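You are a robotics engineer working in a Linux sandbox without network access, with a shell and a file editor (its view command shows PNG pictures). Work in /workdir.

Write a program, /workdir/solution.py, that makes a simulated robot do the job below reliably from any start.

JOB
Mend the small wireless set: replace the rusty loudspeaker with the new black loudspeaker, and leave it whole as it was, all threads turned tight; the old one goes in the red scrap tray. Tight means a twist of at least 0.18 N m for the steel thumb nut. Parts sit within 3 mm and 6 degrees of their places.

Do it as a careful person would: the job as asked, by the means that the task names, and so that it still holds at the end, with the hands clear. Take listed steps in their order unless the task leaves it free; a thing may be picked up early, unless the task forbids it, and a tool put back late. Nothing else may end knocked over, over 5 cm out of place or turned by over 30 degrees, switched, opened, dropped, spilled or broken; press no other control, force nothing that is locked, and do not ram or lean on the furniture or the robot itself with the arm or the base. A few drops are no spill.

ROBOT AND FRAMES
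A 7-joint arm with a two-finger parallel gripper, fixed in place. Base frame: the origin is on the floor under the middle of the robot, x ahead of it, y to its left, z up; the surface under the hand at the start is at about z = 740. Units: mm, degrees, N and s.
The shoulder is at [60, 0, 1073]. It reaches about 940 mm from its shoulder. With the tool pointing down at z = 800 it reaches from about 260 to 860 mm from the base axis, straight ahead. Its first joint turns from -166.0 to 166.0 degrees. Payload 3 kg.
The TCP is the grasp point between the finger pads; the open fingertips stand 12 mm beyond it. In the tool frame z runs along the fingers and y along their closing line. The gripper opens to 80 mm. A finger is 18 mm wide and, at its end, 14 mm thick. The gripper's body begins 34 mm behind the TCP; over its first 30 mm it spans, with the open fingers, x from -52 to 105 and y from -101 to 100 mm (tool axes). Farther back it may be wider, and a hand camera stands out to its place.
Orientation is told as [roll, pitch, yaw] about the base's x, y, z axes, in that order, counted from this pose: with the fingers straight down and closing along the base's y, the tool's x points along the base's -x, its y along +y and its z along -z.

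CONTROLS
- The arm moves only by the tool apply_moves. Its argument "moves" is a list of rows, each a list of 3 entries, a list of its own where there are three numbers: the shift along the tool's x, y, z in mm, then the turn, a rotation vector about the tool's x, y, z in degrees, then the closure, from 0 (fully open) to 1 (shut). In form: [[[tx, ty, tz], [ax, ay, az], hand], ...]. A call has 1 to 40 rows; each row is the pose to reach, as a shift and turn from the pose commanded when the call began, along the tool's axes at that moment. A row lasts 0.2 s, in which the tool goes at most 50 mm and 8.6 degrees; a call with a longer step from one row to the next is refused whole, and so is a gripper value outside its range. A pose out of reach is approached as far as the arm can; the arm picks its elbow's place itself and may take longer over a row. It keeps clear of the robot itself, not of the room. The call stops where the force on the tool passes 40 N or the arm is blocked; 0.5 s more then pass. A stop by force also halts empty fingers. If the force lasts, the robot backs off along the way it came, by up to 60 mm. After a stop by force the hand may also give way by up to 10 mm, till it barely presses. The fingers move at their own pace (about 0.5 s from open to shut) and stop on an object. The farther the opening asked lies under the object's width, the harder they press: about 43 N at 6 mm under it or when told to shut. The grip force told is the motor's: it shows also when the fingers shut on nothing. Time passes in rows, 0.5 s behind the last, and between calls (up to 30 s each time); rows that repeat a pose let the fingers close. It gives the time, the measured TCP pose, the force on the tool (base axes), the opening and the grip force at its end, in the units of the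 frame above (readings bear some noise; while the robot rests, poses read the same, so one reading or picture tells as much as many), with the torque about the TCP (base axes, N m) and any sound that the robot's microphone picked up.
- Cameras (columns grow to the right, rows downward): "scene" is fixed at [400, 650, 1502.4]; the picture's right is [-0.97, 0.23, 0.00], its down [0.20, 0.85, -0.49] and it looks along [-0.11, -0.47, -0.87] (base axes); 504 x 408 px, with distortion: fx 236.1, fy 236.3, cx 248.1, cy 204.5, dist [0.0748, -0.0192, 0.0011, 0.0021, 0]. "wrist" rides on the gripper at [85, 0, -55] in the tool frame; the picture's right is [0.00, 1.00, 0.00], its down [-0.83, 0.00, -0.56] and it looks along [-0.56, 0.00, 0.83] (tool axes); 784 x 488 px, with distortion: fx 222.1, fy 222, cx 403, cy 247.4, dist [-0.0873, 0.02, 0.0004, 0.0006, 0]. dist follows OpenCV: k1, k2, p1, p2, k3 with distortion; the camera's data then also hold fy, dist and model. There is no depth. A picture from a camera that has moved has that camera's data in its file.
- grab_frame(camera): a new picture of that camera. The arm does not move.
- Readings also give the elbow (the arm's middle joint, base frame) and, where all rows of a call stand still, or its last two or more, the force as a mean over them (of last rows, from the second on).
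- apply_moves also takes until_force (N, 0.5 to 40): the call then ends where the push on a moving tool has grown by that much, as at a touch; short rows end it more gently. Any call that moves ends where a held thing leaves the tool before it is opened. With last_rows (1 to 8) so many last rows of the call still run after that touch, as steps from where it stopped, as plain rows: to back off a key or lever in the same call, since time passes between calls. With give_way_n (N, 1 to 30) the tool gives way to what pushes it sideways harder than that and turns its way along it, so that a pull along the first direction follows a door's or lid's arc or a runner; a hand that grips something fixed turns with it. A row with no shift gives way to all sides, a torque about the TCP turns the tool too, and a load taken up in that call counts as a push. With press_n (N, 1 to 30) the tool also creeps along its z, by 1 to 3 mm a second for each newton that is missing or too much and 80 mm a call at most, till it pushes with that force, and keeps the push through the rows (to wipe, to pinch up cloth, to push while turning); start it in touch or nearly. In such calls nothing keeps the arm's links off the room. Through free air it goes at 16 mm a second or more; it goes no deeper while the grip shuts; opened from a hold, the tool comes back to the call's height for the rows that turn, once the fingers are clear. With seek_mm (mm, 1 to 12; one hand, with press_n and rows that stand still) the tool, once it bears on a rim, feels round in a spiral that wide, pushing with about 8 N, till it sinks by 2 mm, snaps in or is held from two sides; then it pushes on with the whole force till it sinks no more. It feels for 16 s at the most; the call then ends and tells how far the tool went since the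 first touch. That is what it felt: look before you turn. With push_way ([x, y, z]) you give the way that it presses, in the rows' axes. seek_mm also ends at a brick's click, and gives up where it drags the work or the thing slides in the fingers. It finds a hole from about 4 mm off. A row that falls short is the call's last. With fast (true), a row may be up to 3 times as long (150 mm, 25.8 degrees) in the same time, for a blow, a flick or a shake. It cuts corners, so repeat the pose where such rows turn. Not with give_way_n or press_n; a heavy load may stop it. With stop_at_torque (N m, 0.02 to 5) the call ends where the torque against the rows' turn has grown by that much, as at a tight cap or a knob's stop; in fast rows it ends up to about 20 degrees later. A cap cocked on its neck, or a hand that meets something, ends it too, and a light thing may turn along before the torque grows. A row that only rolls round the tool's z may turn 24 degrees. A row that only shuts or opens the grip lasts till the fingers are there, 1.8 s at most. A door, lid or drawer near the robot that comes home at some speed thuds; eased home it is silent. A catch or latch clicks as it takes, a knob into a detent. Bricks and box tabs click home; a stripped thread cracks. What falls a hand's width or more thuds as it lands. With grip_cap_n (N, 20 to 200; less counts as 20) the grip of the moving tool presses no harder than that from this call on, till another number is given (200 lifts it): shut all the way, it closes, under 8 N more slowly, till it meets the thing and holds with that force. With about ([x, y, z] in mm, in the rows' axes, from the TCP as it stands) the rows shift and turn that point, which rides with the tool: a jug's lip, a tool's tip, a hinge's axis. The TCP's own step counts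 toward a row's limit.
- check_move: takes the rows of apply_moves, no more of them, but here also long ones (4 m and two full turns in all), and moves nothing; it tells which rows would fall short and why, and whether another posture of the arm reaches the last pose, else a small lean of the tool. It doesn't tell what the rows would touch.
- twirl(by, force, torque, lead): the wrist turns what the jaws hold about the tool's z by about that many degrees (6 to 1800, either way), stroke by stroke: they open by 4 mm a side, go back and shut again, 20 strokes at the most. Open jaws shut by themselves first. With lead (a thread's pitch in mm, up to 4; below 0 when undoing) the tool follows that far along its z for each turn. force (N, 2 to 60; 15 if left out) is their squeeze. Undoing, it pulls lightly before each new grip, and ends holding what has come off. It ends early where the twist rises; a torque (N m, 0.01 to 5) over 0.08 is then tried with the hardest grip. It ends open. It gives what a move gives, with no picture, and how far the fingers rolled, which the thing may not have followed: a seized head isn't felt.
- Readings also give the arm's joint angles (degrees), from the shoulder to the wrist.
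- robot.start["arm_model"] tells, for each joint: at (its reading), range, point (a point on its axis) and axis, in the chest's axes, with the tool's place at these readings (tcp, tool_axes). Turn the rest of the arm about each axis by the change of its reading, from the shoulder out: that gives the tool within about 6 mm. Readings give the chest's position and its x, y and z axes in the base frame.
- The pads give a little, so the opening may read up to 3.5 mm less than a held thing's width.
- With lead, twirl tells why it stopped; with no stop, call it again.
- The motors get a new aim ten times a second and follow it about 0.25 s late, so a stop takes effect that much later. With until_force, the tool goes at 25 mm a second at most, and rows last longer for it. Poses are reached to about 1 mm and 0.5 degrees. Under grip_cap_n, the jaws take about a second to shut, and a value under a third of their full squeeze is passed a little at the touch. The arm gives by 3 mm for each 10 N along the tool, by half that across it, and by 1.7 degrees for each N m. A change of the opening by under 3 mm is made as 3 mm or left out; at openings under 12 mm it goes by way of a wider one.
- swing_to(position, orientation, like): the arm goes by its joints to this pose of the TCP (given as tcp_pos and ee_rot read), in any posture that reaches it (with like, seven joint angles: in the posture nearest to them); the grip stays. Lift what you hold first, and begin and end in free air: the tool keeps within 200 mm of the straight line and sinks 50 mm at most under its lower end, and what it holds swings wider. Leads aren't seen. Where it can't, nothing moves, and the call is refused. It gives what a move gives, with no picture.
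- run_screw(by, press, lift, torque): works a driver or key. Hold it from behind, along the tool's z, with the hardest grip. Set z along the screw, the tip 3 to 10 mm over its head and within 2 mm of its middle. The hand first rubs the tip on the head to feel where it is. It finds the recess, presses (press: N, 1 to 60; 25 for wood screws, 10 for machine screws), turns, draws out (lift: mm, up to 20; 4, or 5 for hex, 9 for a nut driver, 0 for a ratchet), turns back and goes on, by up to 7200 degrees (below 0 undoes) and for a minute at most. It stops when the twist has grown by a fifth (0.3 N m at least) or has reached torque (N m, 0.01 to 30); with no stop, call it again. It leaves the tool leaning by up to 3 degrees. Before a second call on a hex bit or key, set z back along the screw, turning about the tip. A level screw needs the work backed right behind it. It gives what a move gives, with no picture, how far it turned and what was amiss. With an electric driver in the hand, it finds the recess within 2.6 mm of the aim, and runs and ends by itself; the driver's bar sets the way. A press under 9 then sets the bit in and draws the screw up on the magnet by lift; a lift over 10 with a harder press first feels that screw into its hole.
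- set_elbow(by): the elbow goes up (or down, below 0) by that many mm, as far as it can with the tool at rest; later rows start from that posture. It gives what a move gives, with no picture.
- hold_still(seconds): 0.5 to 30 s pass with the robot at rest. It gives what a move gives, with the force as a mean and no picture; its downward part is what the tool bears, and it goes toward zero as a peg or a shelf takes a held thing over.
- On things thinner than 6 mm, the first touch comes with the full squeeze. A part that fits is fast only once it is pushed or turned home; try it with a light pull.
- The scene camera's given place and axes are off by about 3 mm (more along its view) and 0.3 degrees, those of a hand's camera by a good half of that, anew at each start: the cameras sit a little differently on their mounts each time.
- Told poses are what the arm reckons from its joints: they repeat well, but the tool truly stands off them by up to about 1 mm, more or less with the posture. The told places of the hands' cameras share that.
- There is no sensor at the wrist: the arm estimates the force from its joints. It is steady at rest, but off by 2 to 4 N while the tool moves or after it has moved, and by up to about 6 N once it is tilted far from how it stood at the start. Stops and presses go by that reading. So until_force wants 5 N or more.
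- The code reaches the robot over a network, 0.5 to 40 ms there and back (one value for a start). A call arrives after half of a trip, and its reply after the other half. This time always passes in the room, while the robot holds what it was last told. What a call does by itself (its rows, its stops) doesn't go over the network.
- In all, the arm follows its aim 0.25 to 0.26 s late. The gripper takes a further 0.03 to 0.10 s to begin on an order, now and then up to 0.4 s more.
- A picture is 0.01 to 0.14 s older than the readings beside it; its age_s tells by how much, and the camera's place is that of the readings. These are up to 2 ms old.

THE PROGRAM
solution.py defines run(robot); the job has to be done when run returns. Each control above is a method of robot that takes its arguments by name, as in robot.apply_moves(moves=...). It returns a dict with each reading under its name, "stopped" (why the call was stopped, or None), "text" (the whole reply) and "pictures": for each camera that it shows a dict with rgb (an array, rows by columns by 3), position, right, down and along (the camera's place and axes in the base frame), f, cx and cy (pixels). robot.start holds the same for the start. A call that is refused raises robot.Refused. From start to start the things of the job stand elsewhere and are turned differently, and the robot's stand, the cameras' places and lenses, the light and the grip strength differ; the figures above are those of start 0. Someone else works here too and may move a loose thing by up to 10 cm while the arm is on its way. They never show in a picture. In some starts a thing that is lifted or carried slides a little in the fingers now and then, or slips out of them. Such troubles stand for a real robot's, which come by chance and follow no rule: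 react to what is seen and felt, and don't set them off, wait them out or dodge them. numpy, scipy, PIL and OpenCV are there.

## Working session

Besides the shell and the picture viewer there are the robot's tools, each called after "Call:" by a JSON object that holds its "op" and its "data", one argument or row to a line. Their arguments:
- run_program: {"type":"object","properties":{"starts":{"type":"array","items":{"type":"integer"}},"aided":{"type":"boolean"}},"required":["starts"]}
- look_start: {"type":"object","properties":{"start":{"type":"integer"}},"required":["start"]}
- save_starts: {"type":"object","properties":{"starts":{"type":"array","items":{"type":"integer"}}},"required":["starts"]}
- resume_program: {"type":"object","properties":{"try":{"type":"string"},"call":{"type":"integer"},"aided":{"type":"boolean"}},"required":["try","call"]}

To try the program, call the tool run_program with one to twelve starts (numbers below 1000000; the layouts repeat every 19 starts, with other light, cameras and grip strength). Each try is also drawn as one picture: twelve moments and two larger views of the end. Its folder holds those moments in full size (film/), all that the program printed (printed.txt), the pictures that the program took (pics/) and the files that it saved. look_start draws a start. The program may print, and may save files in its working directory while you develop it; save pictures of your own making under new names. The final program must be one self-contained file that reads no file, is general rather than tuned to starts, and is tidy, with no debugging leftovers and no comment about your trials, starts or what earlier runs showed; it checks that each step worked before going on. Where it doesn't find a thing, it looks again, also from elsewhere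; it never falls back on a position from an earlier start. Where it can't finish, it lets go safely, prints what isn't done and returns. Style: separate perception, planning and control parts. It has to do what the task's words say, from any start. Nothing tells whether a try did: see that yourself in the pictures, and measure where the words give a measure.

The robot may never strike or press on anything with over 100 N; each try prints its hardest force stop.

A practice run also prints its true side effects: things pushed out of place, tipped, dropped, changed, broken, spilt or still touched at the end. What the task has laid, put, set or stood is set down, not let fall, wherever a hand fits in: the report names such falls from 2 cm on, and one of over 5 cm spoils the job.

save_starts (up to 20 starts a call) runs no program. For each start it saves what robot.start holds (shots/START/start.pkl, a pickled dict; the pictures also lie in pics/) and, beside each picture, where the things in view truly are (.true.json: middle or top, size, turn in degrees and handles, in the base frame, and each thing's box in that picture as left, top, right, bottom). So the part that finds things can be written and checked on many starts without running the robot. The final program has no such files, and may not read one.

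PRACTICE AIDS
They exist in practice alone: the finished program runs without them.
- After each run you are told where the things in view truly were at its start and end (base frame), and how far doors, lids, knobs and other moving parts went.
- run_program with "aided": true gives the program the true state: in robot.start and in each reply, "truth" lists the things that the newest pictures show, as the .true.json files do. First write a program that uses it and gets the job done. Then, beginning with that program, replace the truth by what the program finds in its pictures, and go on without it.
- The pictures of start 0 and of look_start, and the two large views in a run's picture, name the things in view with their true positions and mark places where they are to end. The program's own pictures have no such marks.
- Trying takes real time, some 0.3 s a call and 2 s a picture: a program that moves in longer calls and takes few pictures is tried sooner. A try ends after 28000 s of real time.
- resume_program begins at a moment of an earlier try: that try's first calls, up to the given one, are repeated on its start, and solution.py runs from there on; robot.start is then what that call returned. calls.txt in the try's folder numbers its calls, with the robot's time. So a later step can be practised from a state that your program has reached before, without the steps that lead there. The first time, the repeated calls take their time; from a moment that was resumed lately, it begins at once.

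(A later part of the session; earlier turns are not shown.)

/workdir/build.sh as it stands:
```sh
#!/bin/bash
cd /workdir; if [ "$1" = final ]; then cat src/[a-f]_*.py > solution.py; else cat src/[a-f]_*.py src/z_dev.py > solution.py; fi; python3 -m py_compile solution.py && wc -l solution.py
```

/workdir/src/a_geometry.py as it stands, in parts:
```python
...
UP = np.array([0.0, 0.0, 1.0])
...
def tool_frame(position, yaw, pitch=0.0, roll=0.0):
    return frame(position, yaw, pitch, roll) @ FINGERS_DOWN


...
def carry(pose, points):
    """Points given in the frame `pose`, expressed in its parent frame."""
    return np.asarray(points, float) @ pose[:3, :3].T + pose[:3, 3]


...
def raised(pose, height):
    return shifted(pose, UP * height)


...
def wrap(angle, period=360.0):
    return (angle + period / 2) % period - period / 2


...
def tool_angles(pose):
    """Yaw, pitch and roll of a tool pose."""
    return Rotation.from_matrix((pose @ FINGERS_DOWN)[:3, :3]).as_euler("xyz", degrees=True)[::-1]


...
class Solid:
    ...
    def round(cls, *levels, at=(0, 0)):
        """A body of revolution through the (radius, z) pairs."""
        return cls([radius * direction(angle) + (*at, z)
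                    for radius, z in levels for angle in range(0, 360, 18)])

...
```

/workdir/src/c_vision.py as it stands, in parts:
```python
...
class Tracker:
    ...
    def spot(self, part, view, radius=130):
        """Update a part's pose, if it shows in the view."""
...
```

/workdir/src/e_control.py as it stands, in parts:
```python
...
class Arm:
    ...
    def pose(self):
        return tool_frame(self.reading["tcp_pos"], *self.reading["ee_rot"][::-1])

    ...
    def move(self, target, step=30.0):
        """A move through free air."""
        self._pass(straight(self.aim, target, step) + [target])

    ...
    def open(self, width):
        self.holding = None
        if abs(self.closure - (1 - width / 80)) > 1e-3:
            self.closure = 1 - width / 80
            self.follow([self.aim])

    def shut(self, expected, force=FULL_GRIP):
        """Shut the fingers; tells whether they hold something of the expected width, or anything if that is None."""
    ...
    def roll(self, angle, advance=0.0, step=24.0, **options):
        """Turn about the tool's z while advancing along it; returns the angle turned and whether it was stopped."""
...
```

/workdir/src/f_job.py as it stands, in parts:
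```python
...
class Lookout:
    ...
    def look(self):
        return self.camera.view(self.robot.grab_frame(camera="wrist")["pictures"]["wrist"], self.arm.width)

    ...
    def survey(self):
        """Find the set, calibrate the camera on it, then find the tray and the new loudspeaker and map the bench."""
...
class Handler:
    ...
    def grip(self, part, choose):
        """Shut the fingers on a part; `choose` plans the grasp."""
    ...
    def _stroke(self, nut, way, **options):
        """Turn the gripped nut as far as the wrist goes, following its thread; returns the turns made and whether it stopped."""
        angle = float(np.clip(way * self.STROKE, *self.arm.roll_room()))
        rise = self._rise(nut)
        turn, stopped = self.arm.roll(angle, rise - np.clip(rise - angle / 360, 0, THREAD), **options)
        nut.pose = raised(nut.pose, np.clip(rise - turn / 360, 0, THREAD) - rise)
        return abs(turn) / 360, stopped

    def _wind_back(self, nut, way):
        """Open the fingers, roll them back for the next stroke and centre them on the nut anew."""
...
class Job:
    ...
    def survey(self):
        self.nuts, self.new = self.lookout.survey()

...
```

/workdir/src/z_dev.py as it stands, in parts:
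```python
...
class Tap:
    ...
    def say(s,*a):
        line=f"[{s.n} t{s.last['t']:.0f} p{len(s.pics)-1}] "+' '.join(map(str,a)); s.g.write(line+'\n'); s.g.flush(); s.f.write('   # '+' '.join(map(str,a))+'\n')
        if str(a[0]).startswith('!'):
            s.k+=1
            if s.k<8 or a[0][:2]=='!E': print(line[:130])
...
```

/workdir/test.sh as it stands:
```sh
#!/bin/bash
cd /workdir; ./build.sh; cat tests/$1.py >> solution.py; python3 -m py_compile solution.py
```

```bash
cd /workdir; for s in 24 65 27 46 101 104; do echo == $s; n=$(grep -nE "# angle (back )?(-[6-9][0-9]|126)" runs/034_start$s/calls.log | head -1 | cut -d: -f1); sed -n "$((n-7)),$((n))p" runs/034_start$s/calls.log | grep -v "grab_" | cut -c1-220; done; grep -n "NUT" src/b_shapes.py; grep -n "GRIPS" -A8 src/d_planning.py | head -30
```

```text
== 24
34 apply 6 {'until_force': 9} t58.7 [741.9, 299.5, 865.1] [0.0, 0.0, 68.7] F[-1.7, 1.8, -0.2] T[-0.2, -0.35, 0.1] w44.0 J[23, 49, 0, 75, 0, 56, -45] 
35 apply 6 {'until_force': 9} t60.4 [742.5, 299.4, 855.1] [0.0, 0.0, 68.7] F[-1.0, 0.4, -1.0] T[0.03, -0.2, 0.0] w44.0 J[23, 50, 0, 75, 0, 55, -45] 
36 apply 1 {'grip_cap_n': 200} t61.8 [742.1, 299.7, 855.3] [0.0, 0.0, 68.6] F[-0.3, 0.4, -0.2] T[0.2, -0.19, -0.12] w24.5 J[23, 50, 0, 75, 0, 55, -45] 
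38 apply 40 {} t70.6 [745.6, 300.1, 868.6] [-0.5, -0.4, 68.0] F[-0.5, 0.6, 2.0] T[-0.18, -0.05, 0.01] w0.0 J[23, 49, 0, 75, 0, 56, -44] stopped in row 40: the held thing left the tool; the commanded pose is now the measu
39 apply 1 {} t71.5 [745.4, 300.1, 867.6] [-0.5, -0.4, 68.0] F[-1.1, 1.4, -0.6] T[-0.08, -0.26, -0.03] w38.0 J[23, 49, 0, 75, 0, 56, -44] 
   # angle -86
== 65
38 apply 40 {} t71.2 [504.8, 279.8, 856.3] [0.0, -0.1, 77.3] F[0.7, 1.2, -0.6] T[-0.17, 0.06, 0.0] w24.4 J[30, 17, 2, 132, -1, 31, -44] 
39 apply 40 {} t79.7 [504.9, 280.0, 856.5] [0.1, 0.0, 76.8] F[0.7, 0.5, 1.3] T[-0.05, 0.13, -0.07] w24.9 J[30, 17, 2, 132, -1, 31, -44] 
40 apply 40 {} t88.2 [505.0, 280.0, 856.5] [0.2, 0.0, 76.9] F[0.4, 0.7, 0.1] T[-0.08, 0.07, -0.05] w24.9 J[30, 17, 2, 132, -1, 31, -44] 
41 apply 40 {} t96.8 [505.0, 280.0, 856.5] [0.1, 0.1, 77.0] F[-0.2, 1.0, 0.6] T[-0.06, 0.02, -0.02] w24.9 J[32, 17, 0, 132, 0, 31, -45] 
42 apply 1 {} t97.7 [505.0, 280.0, 856.5] [0.1, 0.1, 77.0] F[0.1, 0.8, 0.5] T[-0.06, 0.01, -0.04] w37.9 J[32, 17, 0, 132, 0, 31, -45] 
   # angle 126
== 27
101 apply 1 {'grip_cap_n': 200} t358.6 [502.5, 279.0, 854.8] [0.0, 0.1, 77.4] F[0.2, -2.0, 0.9] T[0.0, -0.02, -0.2] w24.6 J[29, 17, 4, 133, -2, 30, -44] 
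102 apply 40 {} t367.2 [501.3, 279.1, 854.6] [0.0, -0.2, 77.0] F[-4.7, 1.1, 2.2] T[-0.39, -0.23, -0.02] w25.0 J[28, 17, 4, 133, -2, 30, -44] 
103 apply 40 {} t375.7 [500.7, 279.2, 854.4] [0.2, 0.2, 77.1] F[-4.2, -2.4, 0.3] T[-0.18, -0.11, 0.04] w25.0 J[29, 17, 3, 133, -2, 30, -43] 
104 apply 40 {} t384.2 [500.4, 279.1, 854.3] [0.1, -0.2, 76.9] F[-7.0, -2.1, 2.0] T[-0.28, -0.04, -0.03] w25.0 J[29, 17, 3, 133, -1, 30, -44] 
105 apply 40 {} t392.8 [499.6, 279.2, 853.9] [0.1, 0.0, 77.2] F[-5.4, -0.3, -0.9] T[-0.18, -0.05, -0.1] w25.0 J[28, 17, 4, 133, -2, 30, -43] 
106 apply 1 {} t394.1 [499.6, 279.2, 854.0] [0.0, 0.0, 77.0] F[0.9, -0.6, -0.9] T[-0.18, -0.02, -0.12] w37.8 J[28, 17, 4, 133, -2, 30, -43] 
   # angle -74
== 46
45 apply 1 {'grip_cap_n': 200} t100.0 [504.8, 279.8, 854.9] [0.0, 0.2, 77.2] F[-0.4, -1.3, 0.7] T[0.01, -0.07, -0.15] w24.7 J[32, 17, 0, 132, -1, 31, -44] 
46 apply 40 {} t108.5 [504.8, 279.7, 854.9] [0.0, 0.1, 77.7] F[0.3, -1.4, -0.3] T[0.19, 0.29, 0.19] w24.7 J[31, 17, 2, 132, -1, 30, -45] 
47 apply 40 {} t117.0 [504.8, 279.7, 854.9] [0.0, 0.0, 77.4] F[-1.3, -0.3, 0.2] T[0.07, -0.11, 0.34] w24.7 J[31, 17, 1, 132, -1, 30, -45] 
48 apply 40 {} t125.5 [504.7, 279.5, 854.9] [0.0, 0.1, 77.5] F[1.7, -0.2, -1.5] T[0.18, 0.28, 0.18] w24.7 J[32, 17, 0, 132, 0, 31, -45] 
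49 apply 40 {} t134.0 [504.0, 279.1, 855.2] [0.1, 0.3, 77.6] F[-2.4, -1.1, 0.4] T[-0.02, -0.1, 0.05] w25.1 J[31, 17, 2, 132, -1, 31, -45] 
50 apply 1 {} t135.4 [503.9, 279.1, 855.1] [0.0, 0.3, 77.6] F[1.1, -0.4, -3.0] T[0.05, 0.11, -0.01] w37.8 J[31, 17, 1, 132, -1, 31, -44] 
   # angle -78
== 101
109 apply 1 {'grip_cap_n': 200} t394.4 [740.8, 281.5, 855.9] [0.0, 0.1, 67.4] F[-0.3, -1.0, 1.2] T[0.01, 0.34, 0.13] w24.3 J[19, 48, 4, 78, -4, 54, -43] 
110 apply 40 {} t402.9 [740.8, 281.5, 855.9] [0.0, 0.0, 67.3] F[-0.7, -1.6, 1.4] T[0.03, 0.04, 0.18] w24.3 J[19, 48, 4, 78, -4, 54, -43] 
111 apply 40 {} t411.4 [740.8, 281.5, 855.9] [0.0, 0.1, 67.4] F[-0.4, 0.2, 0.8] T[-0.14, -0.13, 0.0] w24.3 J[20, 48, 4, 78, -4, 54, -43] 
112 apply 40 {} t419.9 [740.8, 281.5, 856.0] [0.0, 0.0, 67.3] F[2.2, 0.4, 0.3] T[0.05, 0.08, -0.14] w24.3 J[19, 48, 5, 78, -5, 54, -42] 
113 apply 40 {} t428.4 [740.3, 280.9, 855.9] [-0.3, 0.0, 67.5] F[1.8, -2.2, 0.2] T[0.28, 0.35, 0.32] w25.1 J[19, 48, 4, 79, -4, 53, -43] 
114 apply 1 {} t429.3 [740.3, 280.9, 855.9] [-0.3, 0.0, 67.0] F[2.4, -1.1, -0.8] T[0.08, 0.28, -0.03] w38.0 J[20, 48, 4, 79, -4, 53, -42] 
   # angle -80
== 104
   # angle back -2
493 apply 2 {} t884.0 [784.8, 210.8, 856.8] [0.0, -0.2, 60.8] F[-1.0, -1.8, -0.4] T[0.43, -0.16, -0.2] w38.5 J[10, 52, 8, 71, -8, 57, -41] 
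494 apply 1 {'grip_cap_n': 200} t884.9 [784.3, 211.2, 856.7] [0.0, -0.1, 60.7] F[-4.0, -1.8, 1.1] T[0.51, -0.04, -0.15] w24.7 J[10, 52, 8, 71, -8, 57, -41] 
   # cycle 35 F
495 apply 3 {} t886.1 [784.5, 210.4, 857.2] [0.1, -0.1, 132.4] F[0.2, -1.8, -0.5] T[0.32, 0.15, -0.45] w24.7 J[2, 54, 21, 70, -19, 59, -107] 
496 apply 1 {} t887.0 [784.6, 210.4, 857.2] [0.1, -0.1, 133.0] F[0.4, -1.9, -0.4] T[0.51, 0.02, -0.18] w37.6 J[2, 54, 21, 70, -19, 59, -108] 
   # angle -80
240:COVER, NUT, CLAMP, SHELF = cover_shape(), nut_shape(), clamp_shape(), shelf_shape()
90:GRIPS = {"nut": Grip(14.5, 44, 25.0), "cover": Grip(19.0, 44, 21.0), "shelf": Grip(22.0, 20, 9.5),
91-         "clamp": Grip(45.0, 28, 14.5), "speaker": Grip(49.0, 72, 51.0)}
92-GRABS = {"nut": Grip(8.0, 44, None), "clamp": Grip(20.0, 74, None)}     # for a part that lies any way round
93-CLAMP_PITCH, CLAMP_ROLL, CLAMP_BITE = 24.0, 13.5, 10.5
94-SPEAKER_YAWS = (60, 120, 240, 300)                  # tool yaws at which the hand fits into the cabinet
95-BARRELS = {"nut": (6, 9, 15), "clamp": (20, 38, 48)}    # start, best place and end of what can be pinched, along the axis
96-LANDINGS = {"nut": (0, 8, 16, 24, 48, 60, 90, 98, 106), "clamp": (0, 10, 20, 30)}   # tilts from which it settles well
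97-
98-
--
199:        return [(penalty, part.pose @ tool_frame(UP * GRIPS[part.kind].height, turn)) for penalty, turn in turns]
200-
201-    def _yaws(self):
202-        return yaw_of(self.scene.cabinet.pose) + np.arange(0, 360, 15)
203-
204-    def _into_cabinet(self, speaker_pose):
205:        position = carry(speaker_pose, UP * GRIPS["speaker"].height)
206-        return [(0, tool_frame(position, yaw_of(self.scene.cabinet.pose) + turn, 2.0)) for turn in SPEAKER_YAWS]
207-
208-    def _pinches(self, part):
209-        """Holds across a small part's axis; best are those that let it be set down most nearly upright."""
210-        start, best, end = BARRELS[part.kind]
211-        barrel = np.arange(start + 0.25, end, 0.5)[:, None] * UP
212-        way, lying = heading(part.pose[:3, 2]), 10 < tilt_of(part.pose) < 170
213-        yaws, turns = ((way, way + 180), (0,)) if lying else (self._yaws()[:1], range(0, 360, 30))
--
251:            position = carry(part.pose, UP * GRIPS["nut"].height)
252-            tools = [(0, tool_frame(position, self.kinematics.polar(position)[1] + 45))]
253-        elif part.kind == "clamp":
254-            outward = yaw_of(scene.cabinet.pose) + (0 if part.seat[0, 3] > 0 else 180)
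```

```bash
cd /workdir && grep -n "def nut_shape" -A14 src/b_shapes.py; cat > tests/cyc3.py <<'EOF'

def main(job,tap):
    job.survey(); arm=job.arm; h=job.handler; rng=np.random.default_rng()
    for idx,nut in enumerate(job.nuts):
        h.grip(nut,job.planner.grasp_on_seat)
        def state():
            v=job.lookout.look(); T=[t for t in tap.truth if 'thumb nut' in t['name'] and 'goal' not in t['name']]; C=[t for t in tap.truth if 'radio cabinet' in t['name']]
            return int(wrap(min(T,key=lambda t:np.linalg.norm(nut.pose[:2,3]-t['centre'][:2]))['yaw']-C[0]['yaw'])),v
        H=14.5 if idx==0 else 22.0
        if idx==0:
            for _ in range(3): h._stroke(nut,-1); h._wind_back(nut,-1); arm.shut(25)
        else:
            arm.open(38); arm.move(raised(arm.aim,H-14.5)); arm.shut(25)
        home=arm.aim
        s0=state()[0]; out=f'F{arm.reading["finger_force"]:.0f} w{arm.width} {s0}:'
        for k in range(14):
            st=None
            for j in range(4):
                rows=[[[0,0,a/360],[0,0,a],1.0] for _ in range(5) for a in (-24,-48,-72,-72,-48,-24,0,0)]
                rep=tap.apply_moves(moves=rows); arm.reading=rep
                if rep['stopped']: st=rep['stopped']; arm.aim=arm.pose; break
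            arm.open(38); s,v=state(); tap.say('angle',s); out+=f' {s}'
            if st or abs(wrap(s-s0))>30:
                out+=f' JAM {str(st)[:75]}'
                if idx: break
            s0=s
            job.tracker.spot(nut,v); home=tool_frame(carry(nut.pose,UP*H),tool_angles(home)[0]); arm.move(home); arm.shut(25)
        print(out); arm.open(44); arm.aim=arm.pose; arm.move(raised(arm.aim,60))
EOF
./test.sh cyc3
```

```text
150:def nut_shape():
151-    shape = Shape("nut", symmetry=0, tilts=(0, 48, 90, 180))
152-    shape.cylinder(13.0, 6, 15)
153-    shape.cylinder(7.5, 0, 6, flanks=False)
154-    for radius, z in ((13.0, 15), (13.0, 6), (7.5, 0), (3.2, 0), (3.2, 15)):
155-        shape.ring(radius, z)
156-    shape.paint("grey", around(8, 15) + around(5.5, 0))
157-    return shape
158-
159-
160-def clamp_shape():
161-    shape = Shape("clamp", symmetry=0, tilts=(0, 104))
162-    shape.cylinder(19.0, 0, 4, flanks=False)
163-    shape.cylinder(8.0, 4, 48)
164-    for radius, z in ((19.0, 4), (19.0, 0), (8.0, 48), (3.5, 0), (3.5, 48)):
2238 solution.py
```

Call:
{"op": "run_program", "data": {
  "starts": [27,46,65,84,103,24,101,104],
  "aided": true
}}

```text
start 27: the program ran to its end; ended at 658 s after 189 calls; force stops 0; side effects: none; picture: runs/035_start27/film.png
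truly, at the start (base frame, mm): midget radio cabinet middle [547.0, 220.0, 798.0], turned -49.0 degrees; new black loudspeaker middle [338.0, 501.0, 764.0], turned 114.0 degrees; midget back cover middle [552.0, 225.0, 848.0], turned -49.0 degrees; steel thumb nut middle [505.0, 279.0, 848.0], turned -49.0 degrees; steel thumb nut middle [600.0, 171.0, 848.0], turned -49.0 degrees; red scrap tray top [470.0, 628.0, 744.0], turned 135.0 degrees
truly, at the end (base frame, mm): midget radio cabinet middle [539.0, 219.0, 798.0], turned -45.0 degrees; new black loudspeaker middle [338.0, 501.0, 764.0], turned 114.0 degrees; midget back cover middle [544.0, 224.0, 848.0], turned -45.0 degrees; steel thumb nut middle [493.0, 275.0, 849.0], turned -76.0 degrees; steel thumb nut middle [595.0, 173.0, 848.0], turned 117.0 degrees; red scrap tray top [470.0, 628.0, 744.0], turned 135.0 degrees; silver valve screen middle [879.0, -9.0, 771.0], turned -45.0 degrees; silver valve screen middle [933.0, 45.0, 771.0], turned -45.0 degrees; radio leaflet middle [861.0, 515.0, 873.0], turned -42.0 degrees; cream tuning drum middle [918.0, -89.0, 758.0], turned -45.0 degrees
F35 w25.0 -17: -18 -20 -23 -28 -28 -29 -29 -29 -30 -30 -30 -30 -31 -31
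F34 w24.2 0: 162 JAM None
[189 t658 p32] !END cpu 22

start 46: the program ran to its end; ended at 1138 s after 296 calls; force stops 0; side effects: none; picture: runs/035_start46/film.png
truly, at the start (base frame, mm): midget radio cabinet middle [547.0, 220.0, 798.0], turned -49.0 degrees; new black loudspeaker middle [338.0, 501.0, 764.0], turned 114.0 degrees; midget back cover middle [552.0, 225.0, 848.0], turned -49.0 degrees; steel thumb nut middle [505.0, 279.0, 848.0], turned -49.0 degrees; steel thumb nut middle [600.0, 171.0, 848.0], turned -49.0 degrees; red scrap tray top [470.0, 628.0, 744.0], turned 135.0 degrees
truly, at the end (base frame, mm): midget radio cabinet middle [546.0, 221.0, 798.0], turned -49.0 degrees; new black loudspeaker middle [338.0, 501.0, 764.0], turned 114.0 degrees; midget back cover middle [551.0, 226.0, 848.0], turned -49.0 degrees; steel thumb nut middle [504.0, 281.0, 849.0], turned -76.0 degrees; steel thumb nut middle [598.0, 171.0, 848.0], turned -42.0 degrees; red scrap tray top [470.0, 628.0, 744.0], turned 135.0 degrees; silver valve screen middle [879.0, -9.0, 771.0], turned -45.0 degrees; silver valve screen middle [933.0, 45.0, 771.0], turned -45.0 degrees; radio leaflet middle [861.0, 515.0, 873.0], turned -42.0 degrees; cream tuning drum middle [918.0, -89.0, 758.0], turned -45.0 degrees; grey valve middle [963.0, -44.0, 783.0], turned -35.0 degrees
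F32 w25.1 -18: -20 -22 -26 -26 -26 -26 -27 -26 -27 -27 -27 -27 -27 -27
F31 w24.5 0: 5 5 6 6 7 7 7 7 7 7 7 7 7 7
[296 t1138 p45] !END cpu 27

start 65: the program ran to its end; ended at 658 s after 189 calls; force stops 0; side effects: none; picture: runs/035_start65/film.png
truly, at the start (base frame, mm): midget radio cabinet middle [547.0, 220.0, 798.0], turned -49.0 degrees; new black loudspeaker middle [338.0, 501.0, 764.0], turned 114.0 degrees; midget back cover middle [552.0, 225.0, 848.0], turned -49.0 degrees; steel thumb nut middle [505.0, 279.0, 848.0], turned -49.0 degrees; steel thumb nut middle [600.0, 171.0, 848.0], turned -49.0 degrees; red scrap tray top [470.0, 628.0, 744.0], turned 135.0 degrees
truly, at the end (base frame, mm): midget radio cabinet middle [547.0, 220.0, 798.0], turned -49.0 degrees; new black loudspeaker middle [338.0, 501.0, 764.0], turned 114.0 degrees; midget back cover middle [552.0, 226.0, 848.0], turned -49.0 degrees; steel thumb nut middle [505.0, 279.0, 849.0], turned -76.0 degrees; steel thumb nut middle [600.0, 171.0, 848.0], turned 101.0 degrees; red scrap tray top [470.0, 628.0, 744.0], turned 135.0 degrees; silver valve screen middle [879.0, -9.0, 771.0], turned -45.0 degrees; silver valve screen middle [933.0, 45.0, 771.0], turned -45.0 degrees; radio leaflet middle [861.0, 515.0, 873.0], turned -42.0 degrees; cream tuning drum middle [918.0, -89.0, 758.0], turned -45.0 degrees; grey valve middle [963.0, -44.0, 783.0], turned -35.0 degrees
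F43 w24.6 -21: -25 -26 -26 -27 -27 -27 -27 -27 -27 -27 -27 -27 -27 -27
F43 w24.3 0: 150 JAM None
[189 t658 p32] !END cpu 23

start 84: the program ran to its end; ended at 1142 s after 296 calls; force stops 0; side effects: none; picture: runs/035_start84/film.png
truly, at the start (base frame, mm): midget radio cabinet middle [547.0, 220.0, 798.0], turned -49.0 degrees; new black loudspeaker middle [338.0, 501.0, 764.0], turned 114.0 degrees; midget back cover middle [552.0, 225.0, 848.0], turned -49.0 degrees; steel thumb nut middle [505.0, 279.0, 848.0], turned -49.0 degrees; steel thumb nut middle [600.0, 171.0, 848.0], turned -49.0 degrees; red scrap tray top [470.0, 628.0, 744.0], turned 135.0 degrees; red scrap tray middle [470.0, 628.0, 754.0], turned -45.0 degrees
truly, at the end (base frame, mm): midget radio cabinet middle [546.0, 224.0, 798.0], turned -50.0 degrees; new black loudspeaker middle [338.0, 501.0, 764.0], turned 114.0 degrees; midget back cover middle [551.0, 229.0, 848.0], turned -50.0 degrees; steel thumb nut middle [505.0, 283.0, 849.0], turned -76.0 degrees; steel thumb nut middle [598.0, 173.0, 848.0], turned -42.0 degrees; red scrap tray top [470.0, 628.0, 744.0], turned 135.0 degrees; silver valve screen middle [879.0, -9.0, 771.0], turned -45.0 degrees; silver valve screen middle [933.0, 45.0, 771.0], turned -45.0 degrees; radio leaflet middle [861.0, 515.0, 873.0], turned -42.0 degrees; cream tuning drum middle [918.0, -89.0, 758.0], turned -45.0 degrees; grey valve middle [963.0, -44.0, 783.0], turned -35.0 degrees
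F32 w25.0 -17: -17 -19 -20 -25 -26 -26 -27 -27 -26 -27 -27 -26 -27 -27
F32 w24.5 0: 5 8 8 8 8 8 8 8 8 8 8 8 8 8
[296 t1142 p45] !END cpu 27

start 103: the program ran to its end; ended at 1136 s after 295 calls; force stops 0; side effects: none; picture: runs/035_start103/film.png
truly, at the start (base frame, mm): midget radio cabinet middle [547.0, 220.0, 798.0], turned -49.0 degrees; new black loudspeaker middle [338.0, 501.0, 764.0], turned 114.0 degrees; midget back cover middle [552.0, 225.0, 848.0], turned -49.0 degrees; steel thumb nut middle [505.0, 279.0, 848.0], turned -49.0 degrees; steel thumb nut middle [600.0, 171.0, 848.0], turned -49.0 degrees; red scrap tray top [470.0, 628.0, 744.0], turned 135.0 degrees
truly, at the end (base frame, mm): midget radio cabinet middle [546.0, 223.0, 798.0], turned -50.0 degrees; new black loudspeaker middle [338.0, 501.0, 764.0], turned 114.0 degrees; midget back cover middle [552.0, 227.0, 848.0], turned -50.0 degrees; steel thumb nut middle [506.0, 283.0, 849.0], turned -77.0 degrees; steel thumb nut middle [598.0, 172.0, 848.0], turned -42.0 degrees; red scrap tray top [470.0, 628.0, 744.0], turned 135.0 degrees; silver valve screen middle [879.0, -9.0, 771.0], turned -45.0 degrees; silver valve screen middle [933.0, 45.0, 771.0], turned -45.0 degrees; radio leaflet middle [861.0, 515.0, 873.0], turned -42.0 degrees; cream tuning drum middle [918.0, -89.0, 758.0], turned -45.0 degrees; grey valve middle [963.0, -44.0, 783.0], turned -35.0 degrees
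F36 w25.1 -16: -17 -17 -19 -21 -26 -26 -27 -27 -27 -27 -27 -26 -26 -26
F36 w24.6 1: 6 7 7 8 8 8 8 8 8 8 8 8 8 8
[295 t1136 p45] !END cpu 27

start 24: the program ran to its end; ended at 658 s after 189 calls; force stops 0; side effects: none; picture: runs/035_start24/film.png
truly, at the start (base frame, mm): midget radio cabinet middle [761.0, 230.0, 798.0], turned -69.0 degrees; new black loudspeaker middle [520.0, 330.0, 764.0], turned 130.0 degrees; midget back cover middle [768.0, 233.0, 848.0], turned -69.0 degrees; steel thumb nut middle [742.0, 300.0, 848.0], turned -69.0 degrees; steel thumb nut middle [794.0, 166.0, 848.0], turned -69.0 degrees; red scrap tray top [605.0, 527.0, 744.0], turned -119.0 degrees; red scrap tray middle [605.0, 527.0, 754.0], turned 61.0 degrees
truly, at the end (base frame, mm): midget radio cabinet middle [762.0, 231.0, 798.0], turned -69.0 degrees; new black loudspeaker middle [520.0, 330.0, 764.0], turned 130.0 degrees; midget back cover middle [768.0, 234.0, 848.0], turned -69.0 degrees; steel thumb nut middle [743.0, 301.0, 850.0], turned -84.0 degrees; steel thumb nut middle [794.0, 166.0, 848.0], turned 103.0 degrees; red scrap tray top [605.0, 527.0, 744.0], turned -119.0 degrees; silver valve screen middle [1056.0, -45.0, 771.0], turned -45.0 degrees; silver valve screen middle [1109.0, 9.0, 771.0], turned -45.0 degrees; radio leaflet middle [1007.0, 482.0, 873.0], turned -37.0 degrees; red scrap tray middle [605.0, 527.0, 754.0], turned 61.0 degrees; grey valve middle [1140.0, -79.0, 783.0], turned -35.0 degrees
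F40 w24.6 -19: -16 -15 -15 -15 -14 -15 -15 -15 -15 -15 -15 -15 -15 -15
F40 w24.5 0: 172 JAM None
[189 t658 p32] !END cpu 23

start 101: the program ran to its end; ended at 803 s after 222 calls; force stops 0; side effects: none; picture: runs/035_start101/film.png
truly, at the start (base frame, mm): midget radio cabinet middle [767.0, 210.0, 798.0], turned -68.0 degrees; new black loudspeaker middle [491.0, 286.0, 764.0], turned -113.0 degrees; midget back cover middle [773.0, 213.0, 848.0], turned -68.0 degrees; steel thumb nut middle [746.0, 280.0, 848.0], turned -68.0 degrees; steel thumb nut middle [800.0, 146.0, 848.0], turned -68.0 degrees; red scrap tray top [540.0, 557.0, 744.0], turned 135.0 degrees
truly, at the end (base frame, mm): midget radio cabinet middle [759.0, 211.0, 798.0], turned -66.0 degrees; new black loudspeaker middle [491.0, 286.0, 764.0], turned -113.0 degrees; midget back cover middle [766.0, 214.0, 848.0], turned -66.0 degrees; steel thumb nut middle [737.0, 280.0, 849.0], turned -84.0 degrees; steel thumb nut middle [795.0, 148.0, 848.0], turned 73.0 degrees; red scrap tray top [540.0, 557.0, 744.0], turned 135.0 degrees; silver valve screen middle [1003.0, -26.0, 771.0], turned -45.0 degrees; silver valve screen middle [950.0, -80.0, 771.0], turned -45.0 degrees; radio leaflet middle [932.0, 458.0, 873.0], turned -45.0 degrees; glass valve middle [1079.0, -69.0, 792.0], turned -60.0 degrees; grey valve middle [1034.0, -115.0, 783.0], turned -35.0 degrees; cream tuning drum middle [989.0, -160.0, 758.0], turned -45.0 degrees; valve stand middle [1057.0, -138.0, 748.0], turned -45.0 degrees; black valve middle [1126.0, -116.0, 789.0], turned -5.0 degrees
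F44 w24.7 -23: -18 -17 -17 -17 -16 -16 -17 -18 -17 -17 -18 -17 -17 -17
F44 w24.7 1: 0 -11 -11 -11 139 JAM None
[222 t803 p36] !END cpu 24

start 104: the program ran to its end; ended at 1140 s after 296 calls; force stops 0; side effects: none; picture: runs/035_start104/film.png
truly, at the start (base frame, mm): midget radio cabinet middle [725.0, 257.0, 798.0], turned -47.0 degrees; new black loudspeaker middle [308.0, 403.0, 764.0], turned -165.0 degrees; midget back cover middle [730.0, 262.0, 848.0], turned -47.0 degrees; steel thumb nut middle [682.0, 315.0, 848.0], turned -47.0 degrees; steel thumb nut middle [779.0, 210.0, 848.0], turned -47.0 degrees; red scrap tray top [505.0, 593.0, 744.0], turned 135.0 degrees
truly, at the end (base frame, mm): midget radio cabinet middle [725.0, 259.0, 798.0], turned -48.0 degrees; new black loudspeaker middle [308.0, 403.0, 764.0], turned -165.0 degrees; midget back cover middle [731.0, 263.0, 848.0], turned -48.0 degrees; steel thumb nut middle [683.0, 317.0, 849.0], turned -78.0 degrees; steel thumb nut middle [779.0, 210.0, 848.0], turned -43.0 degrees; red scrap tray top [505.0, 593.0, 744.0], turned 135.0 degrees; radio leaflet middle [890.0, 446.0, 873.0], turned -53.0 degrees; silver valve screen middle [968.0, 9.0, 771.0], turned -45.0 degrees; silver valve screen middle [914.0, -45.0, 771.0], turned -45.0 degrees; glass valve middle [1044.0, -34.0, 792.0], turned -60.0 degrees; cream tuning drum middle [953.0, -124.0, 758.0], turned -45.0 degrees; valve stand middle [1022.0, -103.0, 748.0], turned -45.0 degrees
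F37 w24.5 -29: -30 -30 -30 -30 -30 -30 -30 -29 -29 -29 -30 -29 -29 -30
F37 w24.3 1: 4 5 5 4 5 5 5 4 4 5 5 5 5 5
[296 t1140 p45] !END cpu 27
```

```bash
cd /workdir; for s in 24 65 27 101; do echo == $s; n=$(grep -nE "# angle (1[3-7][0-9])" runs/035_start$s/calls.log | head -1 | cut -d: -f1); sed -n "$((n-8)),$((n))p" runs/035_start$s/calls.log | grep -v "grab_" | cut -c1-160; done; python3 - <<'EOF'
import pickle,glob,os
from dev import *
for d in sorted(glob.glob('runs/02[5-9]_*')+glob.glob('runs/03[01]_*')):
    try: m=pickle.load(open(d+'/meta.pkl','rb'))
    except Exception: continue
    if len(m['pics'])<60: continue
    T=m['pics'][-1].get('truth',[])
    c=[t for t in T if 'radio cabinet' in t['name']]
    if c: print(d,[round(wrap(t['yaw']-c[0]['yaw'])) for t in T if 'thumb nut' in t['name'] and 'goal' not in t['name']],[t['centre'][2] for t in T if 'thumb nut' in t['name'] and 'goal' not in t['name']])
EOF
```

```text
== 24
180 apply 1 {'grip_cap_n': 200} t620.1 [793.3, 165.7, 863.2] [0.0, 0.0, 58.1] F[-2.1, 0.2, 2.2] T[-0.03, -0.12, 0.14] w24.5 J[13, 51, -1, 72, 1, 57, -46] 
182 apply 40 {} t628.7 [793.3, 165.7, 863.2] [0.1, 0.1, 57.9] F[-2.5, 1.4, -1.3] T[-0.07, -0.18, 0.1] w24.2 J[11, 51, 2, 72, -2, 57, -44] 
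183 apply 40 {} t637.2 [793.2, 165.6, 863.3] [0.0, -0.2, 57.8] F[-1.5, 2.0, -0.8] T[-0.13, -0.27, -0.05] w24.2 J[12, 50, 1, 73, -1, 57, -45] 
184 apply 40 {} t645.7 [793.3, 165.6, 863.3] [0.0, -0.2, 57.8] F[-1.2, 3.3, -1.1] T[-0.25, -0.16, -0.05] w24.2 J[11, 51, 2, 72, -2, 57, -44] 
185 apply 40 {} t654.3 [793.3, 165.6, 863.3] [0.1, -0.2, 57.6] F[-2.3, 0.4, 1.2] T[0.14, -0.32, -0.1] w24.2 J[12, 51, 1, 72, -1, 57, -44] 
186 apply 1 {} t655.2 [793.3, 165.6, 863.3] [0.1, -0.2, 58.1] F[-1.9, 1.5, 0.9] T[0.01, -0.34, -0.05] w38.2 J[12, 51, 2, 72, -1, 57, -45] 
   # angle 172
== 65
180 apply 1 {'grip_cap_n': 200} t620.6 [600.0, 171.1, 863.0] [0.0, -0.2, 62.3] F[-0.1, 1.5, -1.2] T[-0.19, -0.15, -0.19] w24.3 J[17, 21, 1, 124, 0, 35, -44] 
182 apply 40 {} t629.2 [599.9, 171.1, 863.1] [-0.1, -0.2, 62.5] F[-0.6, 1.2, -0.1] T[-0.09, -0.01, -0.04] w24.4 J[16, 21, 2, 124, -1, 34, -44] 
183 apply 40 {} t637.7 [599.9, 171.1, 863.1] [-0.2, -0.3, 62.3] F[-0.7, 1.1, -0.8] T[-0.12, 0.03, -0.12] w24.4 J[17, 21, 0, 124, 0, 34, -45] 
184 apply 40 {} t646.2 [599.9, 171.1, 863.1] [-0.3, -0.3, 62.3] F[0.4, 0.2, -0.6] T[0.04, 0.22, -0.13] w24.4 J[17, 21, 1, 124, -1, 34, -44] 
185 apply 40 {} t654.7 [599.9, 171.1, 863.1] [-0.2, -0.3, 62.6] F[1.2, 0.3, 0.1] T[-0.05, 0.29, -0.15] w24.4 J[16, 21, 2, 124, -1, 34, -44] 
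186 apply 1 {} t655.6 [599.9, 171.1, 863.2] [-0.2, -0.3, 62.6] F[1.6, 0.5, 0.1] T[-0.07, 0.35, -0.11] w38.4 J[16, 21, 2, 124, -1, 34, -44] 
   # angle 150
== 27
180 apply 1 {'grip_cap_n': 200} t620.0 [594.5, 173.2, 862.4] [0.0, 0.1, 63.3] F[-3.3, -3.7, -0.4] T[0.26, -0.12, -0.08] w24.2 J[17, 21, 1, 125, 0, 35, -45] 
182 apply 40 {} t628.5 [594.5, 173.3, 862.5] [-0.1, -0.2, 62.9] F[0.7, -1.2, -0.2] T[-0.22, 0.05, -0.13] w24.6 J[17, 21, 1, 125, -1, 34, -44] 
183 apply 40 {} t637.1 [594.5, 173.3, 862.5] [-0.1, -0.2, 63.1] F[-0.4, -2.8, 0.8] T[0.03, -0.11, -0.35] w24.6 J[18, 21, 0, 125, 0, 34, -45] 
184 apply 40 {} t645.6 [594.5, 173.3, 862.5] [-0.2, -0.2, 63.0] F[0.1, -0.5, -0.4] T[-0.02, -0.04, -0.14] w24.6 J[17, 21, 1, 125, -1, 34, -45] 
185 apply 40 {} t654.1 [594.5, 173.4, 862.5] [-0.3, -0.2, 63.2] F[0.4, 0.3, 0.0] T[-0.42, -0.15, -0.29] w24.6 J[18, 21, 0, 125, 0, 34, -45] 
186 apply 1 {} t655.0 [594.4, 173.3, 862.5] [-0.3, -0.2, 63.2] F[-0.1, 0.0, 0.0] T[-0.41, -0.16, -0.26] w37.4 J[18, 21, 0, 125, 0, 34, -45] 
   # angle 162
== 101
213 apply 2 {} t764.5 [794.9, 149.5, 862.5] [-0.2, -0.2, 56.5] F[3.2, -0.7, 0.1] T[0.07, 0.41, -0.04] w38.0 J[9, 50, 3, 73, -3, 56, -44] 
214 apply 1 {'grip_cap_n': 200} t765.4 [795.3, 148.9, 862.6] [-0.3, -0.2, 56.5] F[4.5, -3.2, -0.8] T[-0.02, 0.17, -0.12] w24.3 J[9, 50, 3, 73, -3, 56, -44] 
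215 apply 40 {} t773.9 [795.3, 148.9, 862.6] [-0.2, 0.0, 57.0] F[1.9, -0.7, -0.4] T[-0.03, 0.01, 0.13] w23.9 J[9, 50, 3, 73, -3, 56, -44] 
216 apply 40 {} t782.4 [795.2, 148.8, 862.6] [-0.2, -0.1, 57.1] F[2.5, -0.8, -0.8] T[0.23, 0.46, 0.27] w23.9 J[10, 50, 2, 73, -2, 56, -45] 
217 apply 40 {} t790.9 [795.2, 148.9, 862.6] [-0.3, -0.1, 56.5] F[1.5, -1.0, -0.3] T[0.18, 0.14, -0.16] w24.3 J[10, 50, 2, 73, -2, 56, -44] 
218 apply 40 {} t799.4 [795.2, 148.9, 862.6] [-0.3, -0.3, 56.5] F[1.5, 0.0, -0.6] T[0.0, 0.19, -0.06] w24.3 J[10, 50, 3, 74, -3, 56, -44] 
219 apply 1 {} t800.3 [795.2, 148.9, 862.6] [-0.3, -0.3, 56.5] F[1.5, 0.4, -0.7] T[0.02, 0.23, -0.02] w38.4 J[10, 50, 3, 74, -3, 56, -44] 
   # angle 139
runs/028_start1 [-1, 30] [848.0, 848.0]
runs/028_start10 [-24, 35] [848.0, 848.0]
runs/028_start11 [41, -32] [848.0, 848.0]
runs/028_start12 [-162, 61] [848.0, 848.0]
runs/028_start13 [-85, -180] [848.0, 848.0]
runs/028_start16 [58, 15] [747.0, 747.0]
runs/028_start2 [-63, -28] [848.0, 848.0]
runs/028_start5 [116, 30] [848.0, 848.0]
runs/028_start6 [35, 53] [848.0, 848.0]
runs/028_start8 [57, -180] [848.0, 848.0]
runs/029_start10 [7, 11] [848.0, 848.0]
runs/029_start15 [35, 16] [848.0, 848.0]
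runs/029_start16 [28, -23] [848.0, 848.0]
runs/029_start17 [56, 18] [848.0, 848.0]
runs/029_start18 [53, 107] [747.0, 747.0]
runs/029_start4 [27, -17] [848.0, 848.0]
runs/029_start5 [34, -155] [848.0, 848.0]
runs/029_start6 [29, 45] [848.0, 848.0]
runs/029_start7 [-62, 118] [848.0, 848.0]
runs/029_start9 [12, 50] [848.0, 848.0]
runs/030_start5 [-26, -25] [849.0, 849.0]
runs/030_start7 [-26, -29] [849.0, 849.0]
runs/031_start19 [95, 75] [848.0, 848.0]
runs/031_start22 [101, 47] [848.0, 848.0]
runs/031_start24 [140, -30] [848.0, 848.0]
runs/031_start25 [131, 140] [848.0, 848.0]
runs/031_start26 [158, -178] [848.0, 848.0]
runs/031_start27 [-1, 144] [848.0, 848.0]
runs/031_start32 [101, 175] [848.0, 848.0]
runs/031_start33 [94, 38] [848.0, 848.0]
runs/031_start36 [152, 114] [848.0, 848.0]
runs/031_start37 [88, 149] [848.0, 848.0]
```

```bash
cd /workdir && cat > tests/cyc4.py <<'EOF'

def main(job,tap):
    job.survey(); arm=job.arm; h=job.handler; rng=np.random.default_rng()
    for idx,nut in enumerate(job.nuts):
        h.grip(nut,job.planner.grasp_on_seat)
        def state():
            v=job.lookout.look(); T=[t for t in tap.truth if 'thumb nut' in t['name'] and 'goal' not in t['name']]; C=[t for t in tap.truth if 'radio cabinet' in t['name']]
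            return int(wrap(min(T,key=lambda t:np.linalg.norm(nut.pose[:2,3]-t['centre'][:2]))['yaw']-C[0]['yaw'])),v
        H=19.0 if idx==0 else 22.0
        arm.open(38); arm.move(raised(arm.aim,H-14.5)); arm.shut(25)
        home=arm.aim
        s0=state()[0]; out=f'H{H} {s0}:'
        for k in range(14):
            st=None
            for j in range(2):
                rows=[[[0,0,a/360],[0,0,a],1.0] for _ in range(5) for a in (-24,-48,-48,-24,0,0)]
                rep=tap.apply_moves(moves=rows); arm.reading=rep
                if 'sound' in rep['text'].lower() or 'heard' in rep['text'].lower(): out+=' SND '+rep['text'][-100:]
                if rep['stopped']: st=rep['stopped']; arm.aim=arm.pose; break
            arm.open(38); s,v=state(); tap.say('angle',s); out+=f' {s}'
            job.tracker.spot(nut,v); home=tool_frame(carry(nut.pose,UP*H),tool_angles(home)[0])
            if st or abs(wrap(s-s0))>30:
                out+=f' EVENT {str(st)[:75] if st else ""}'
                arm.move(home); arm.roll(-130); arm.shut(25)
                a,stop=arm.roll(250,0.3,step=12,stop_at_torque=0.28); arm.open(38); s,v=state(); out+=f'(turned {a:.0f} to {s})'
                arm.roll(130-a)
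                if s<-30 or s>100: break
            d=s-s0+3
            if d>0:
                arm.move(home); arm.roll(-d); arm.shut(25); arm.roll(d,step=12); arm.open(38)
            arm.move(home); arm.shut(25)
        print(out); arm.open(44); arm.aim=arm.pose; arm.move(raised(arm.aim,60))
EOF
./test.sh cyc4
```

```text
2238 solution.py
```

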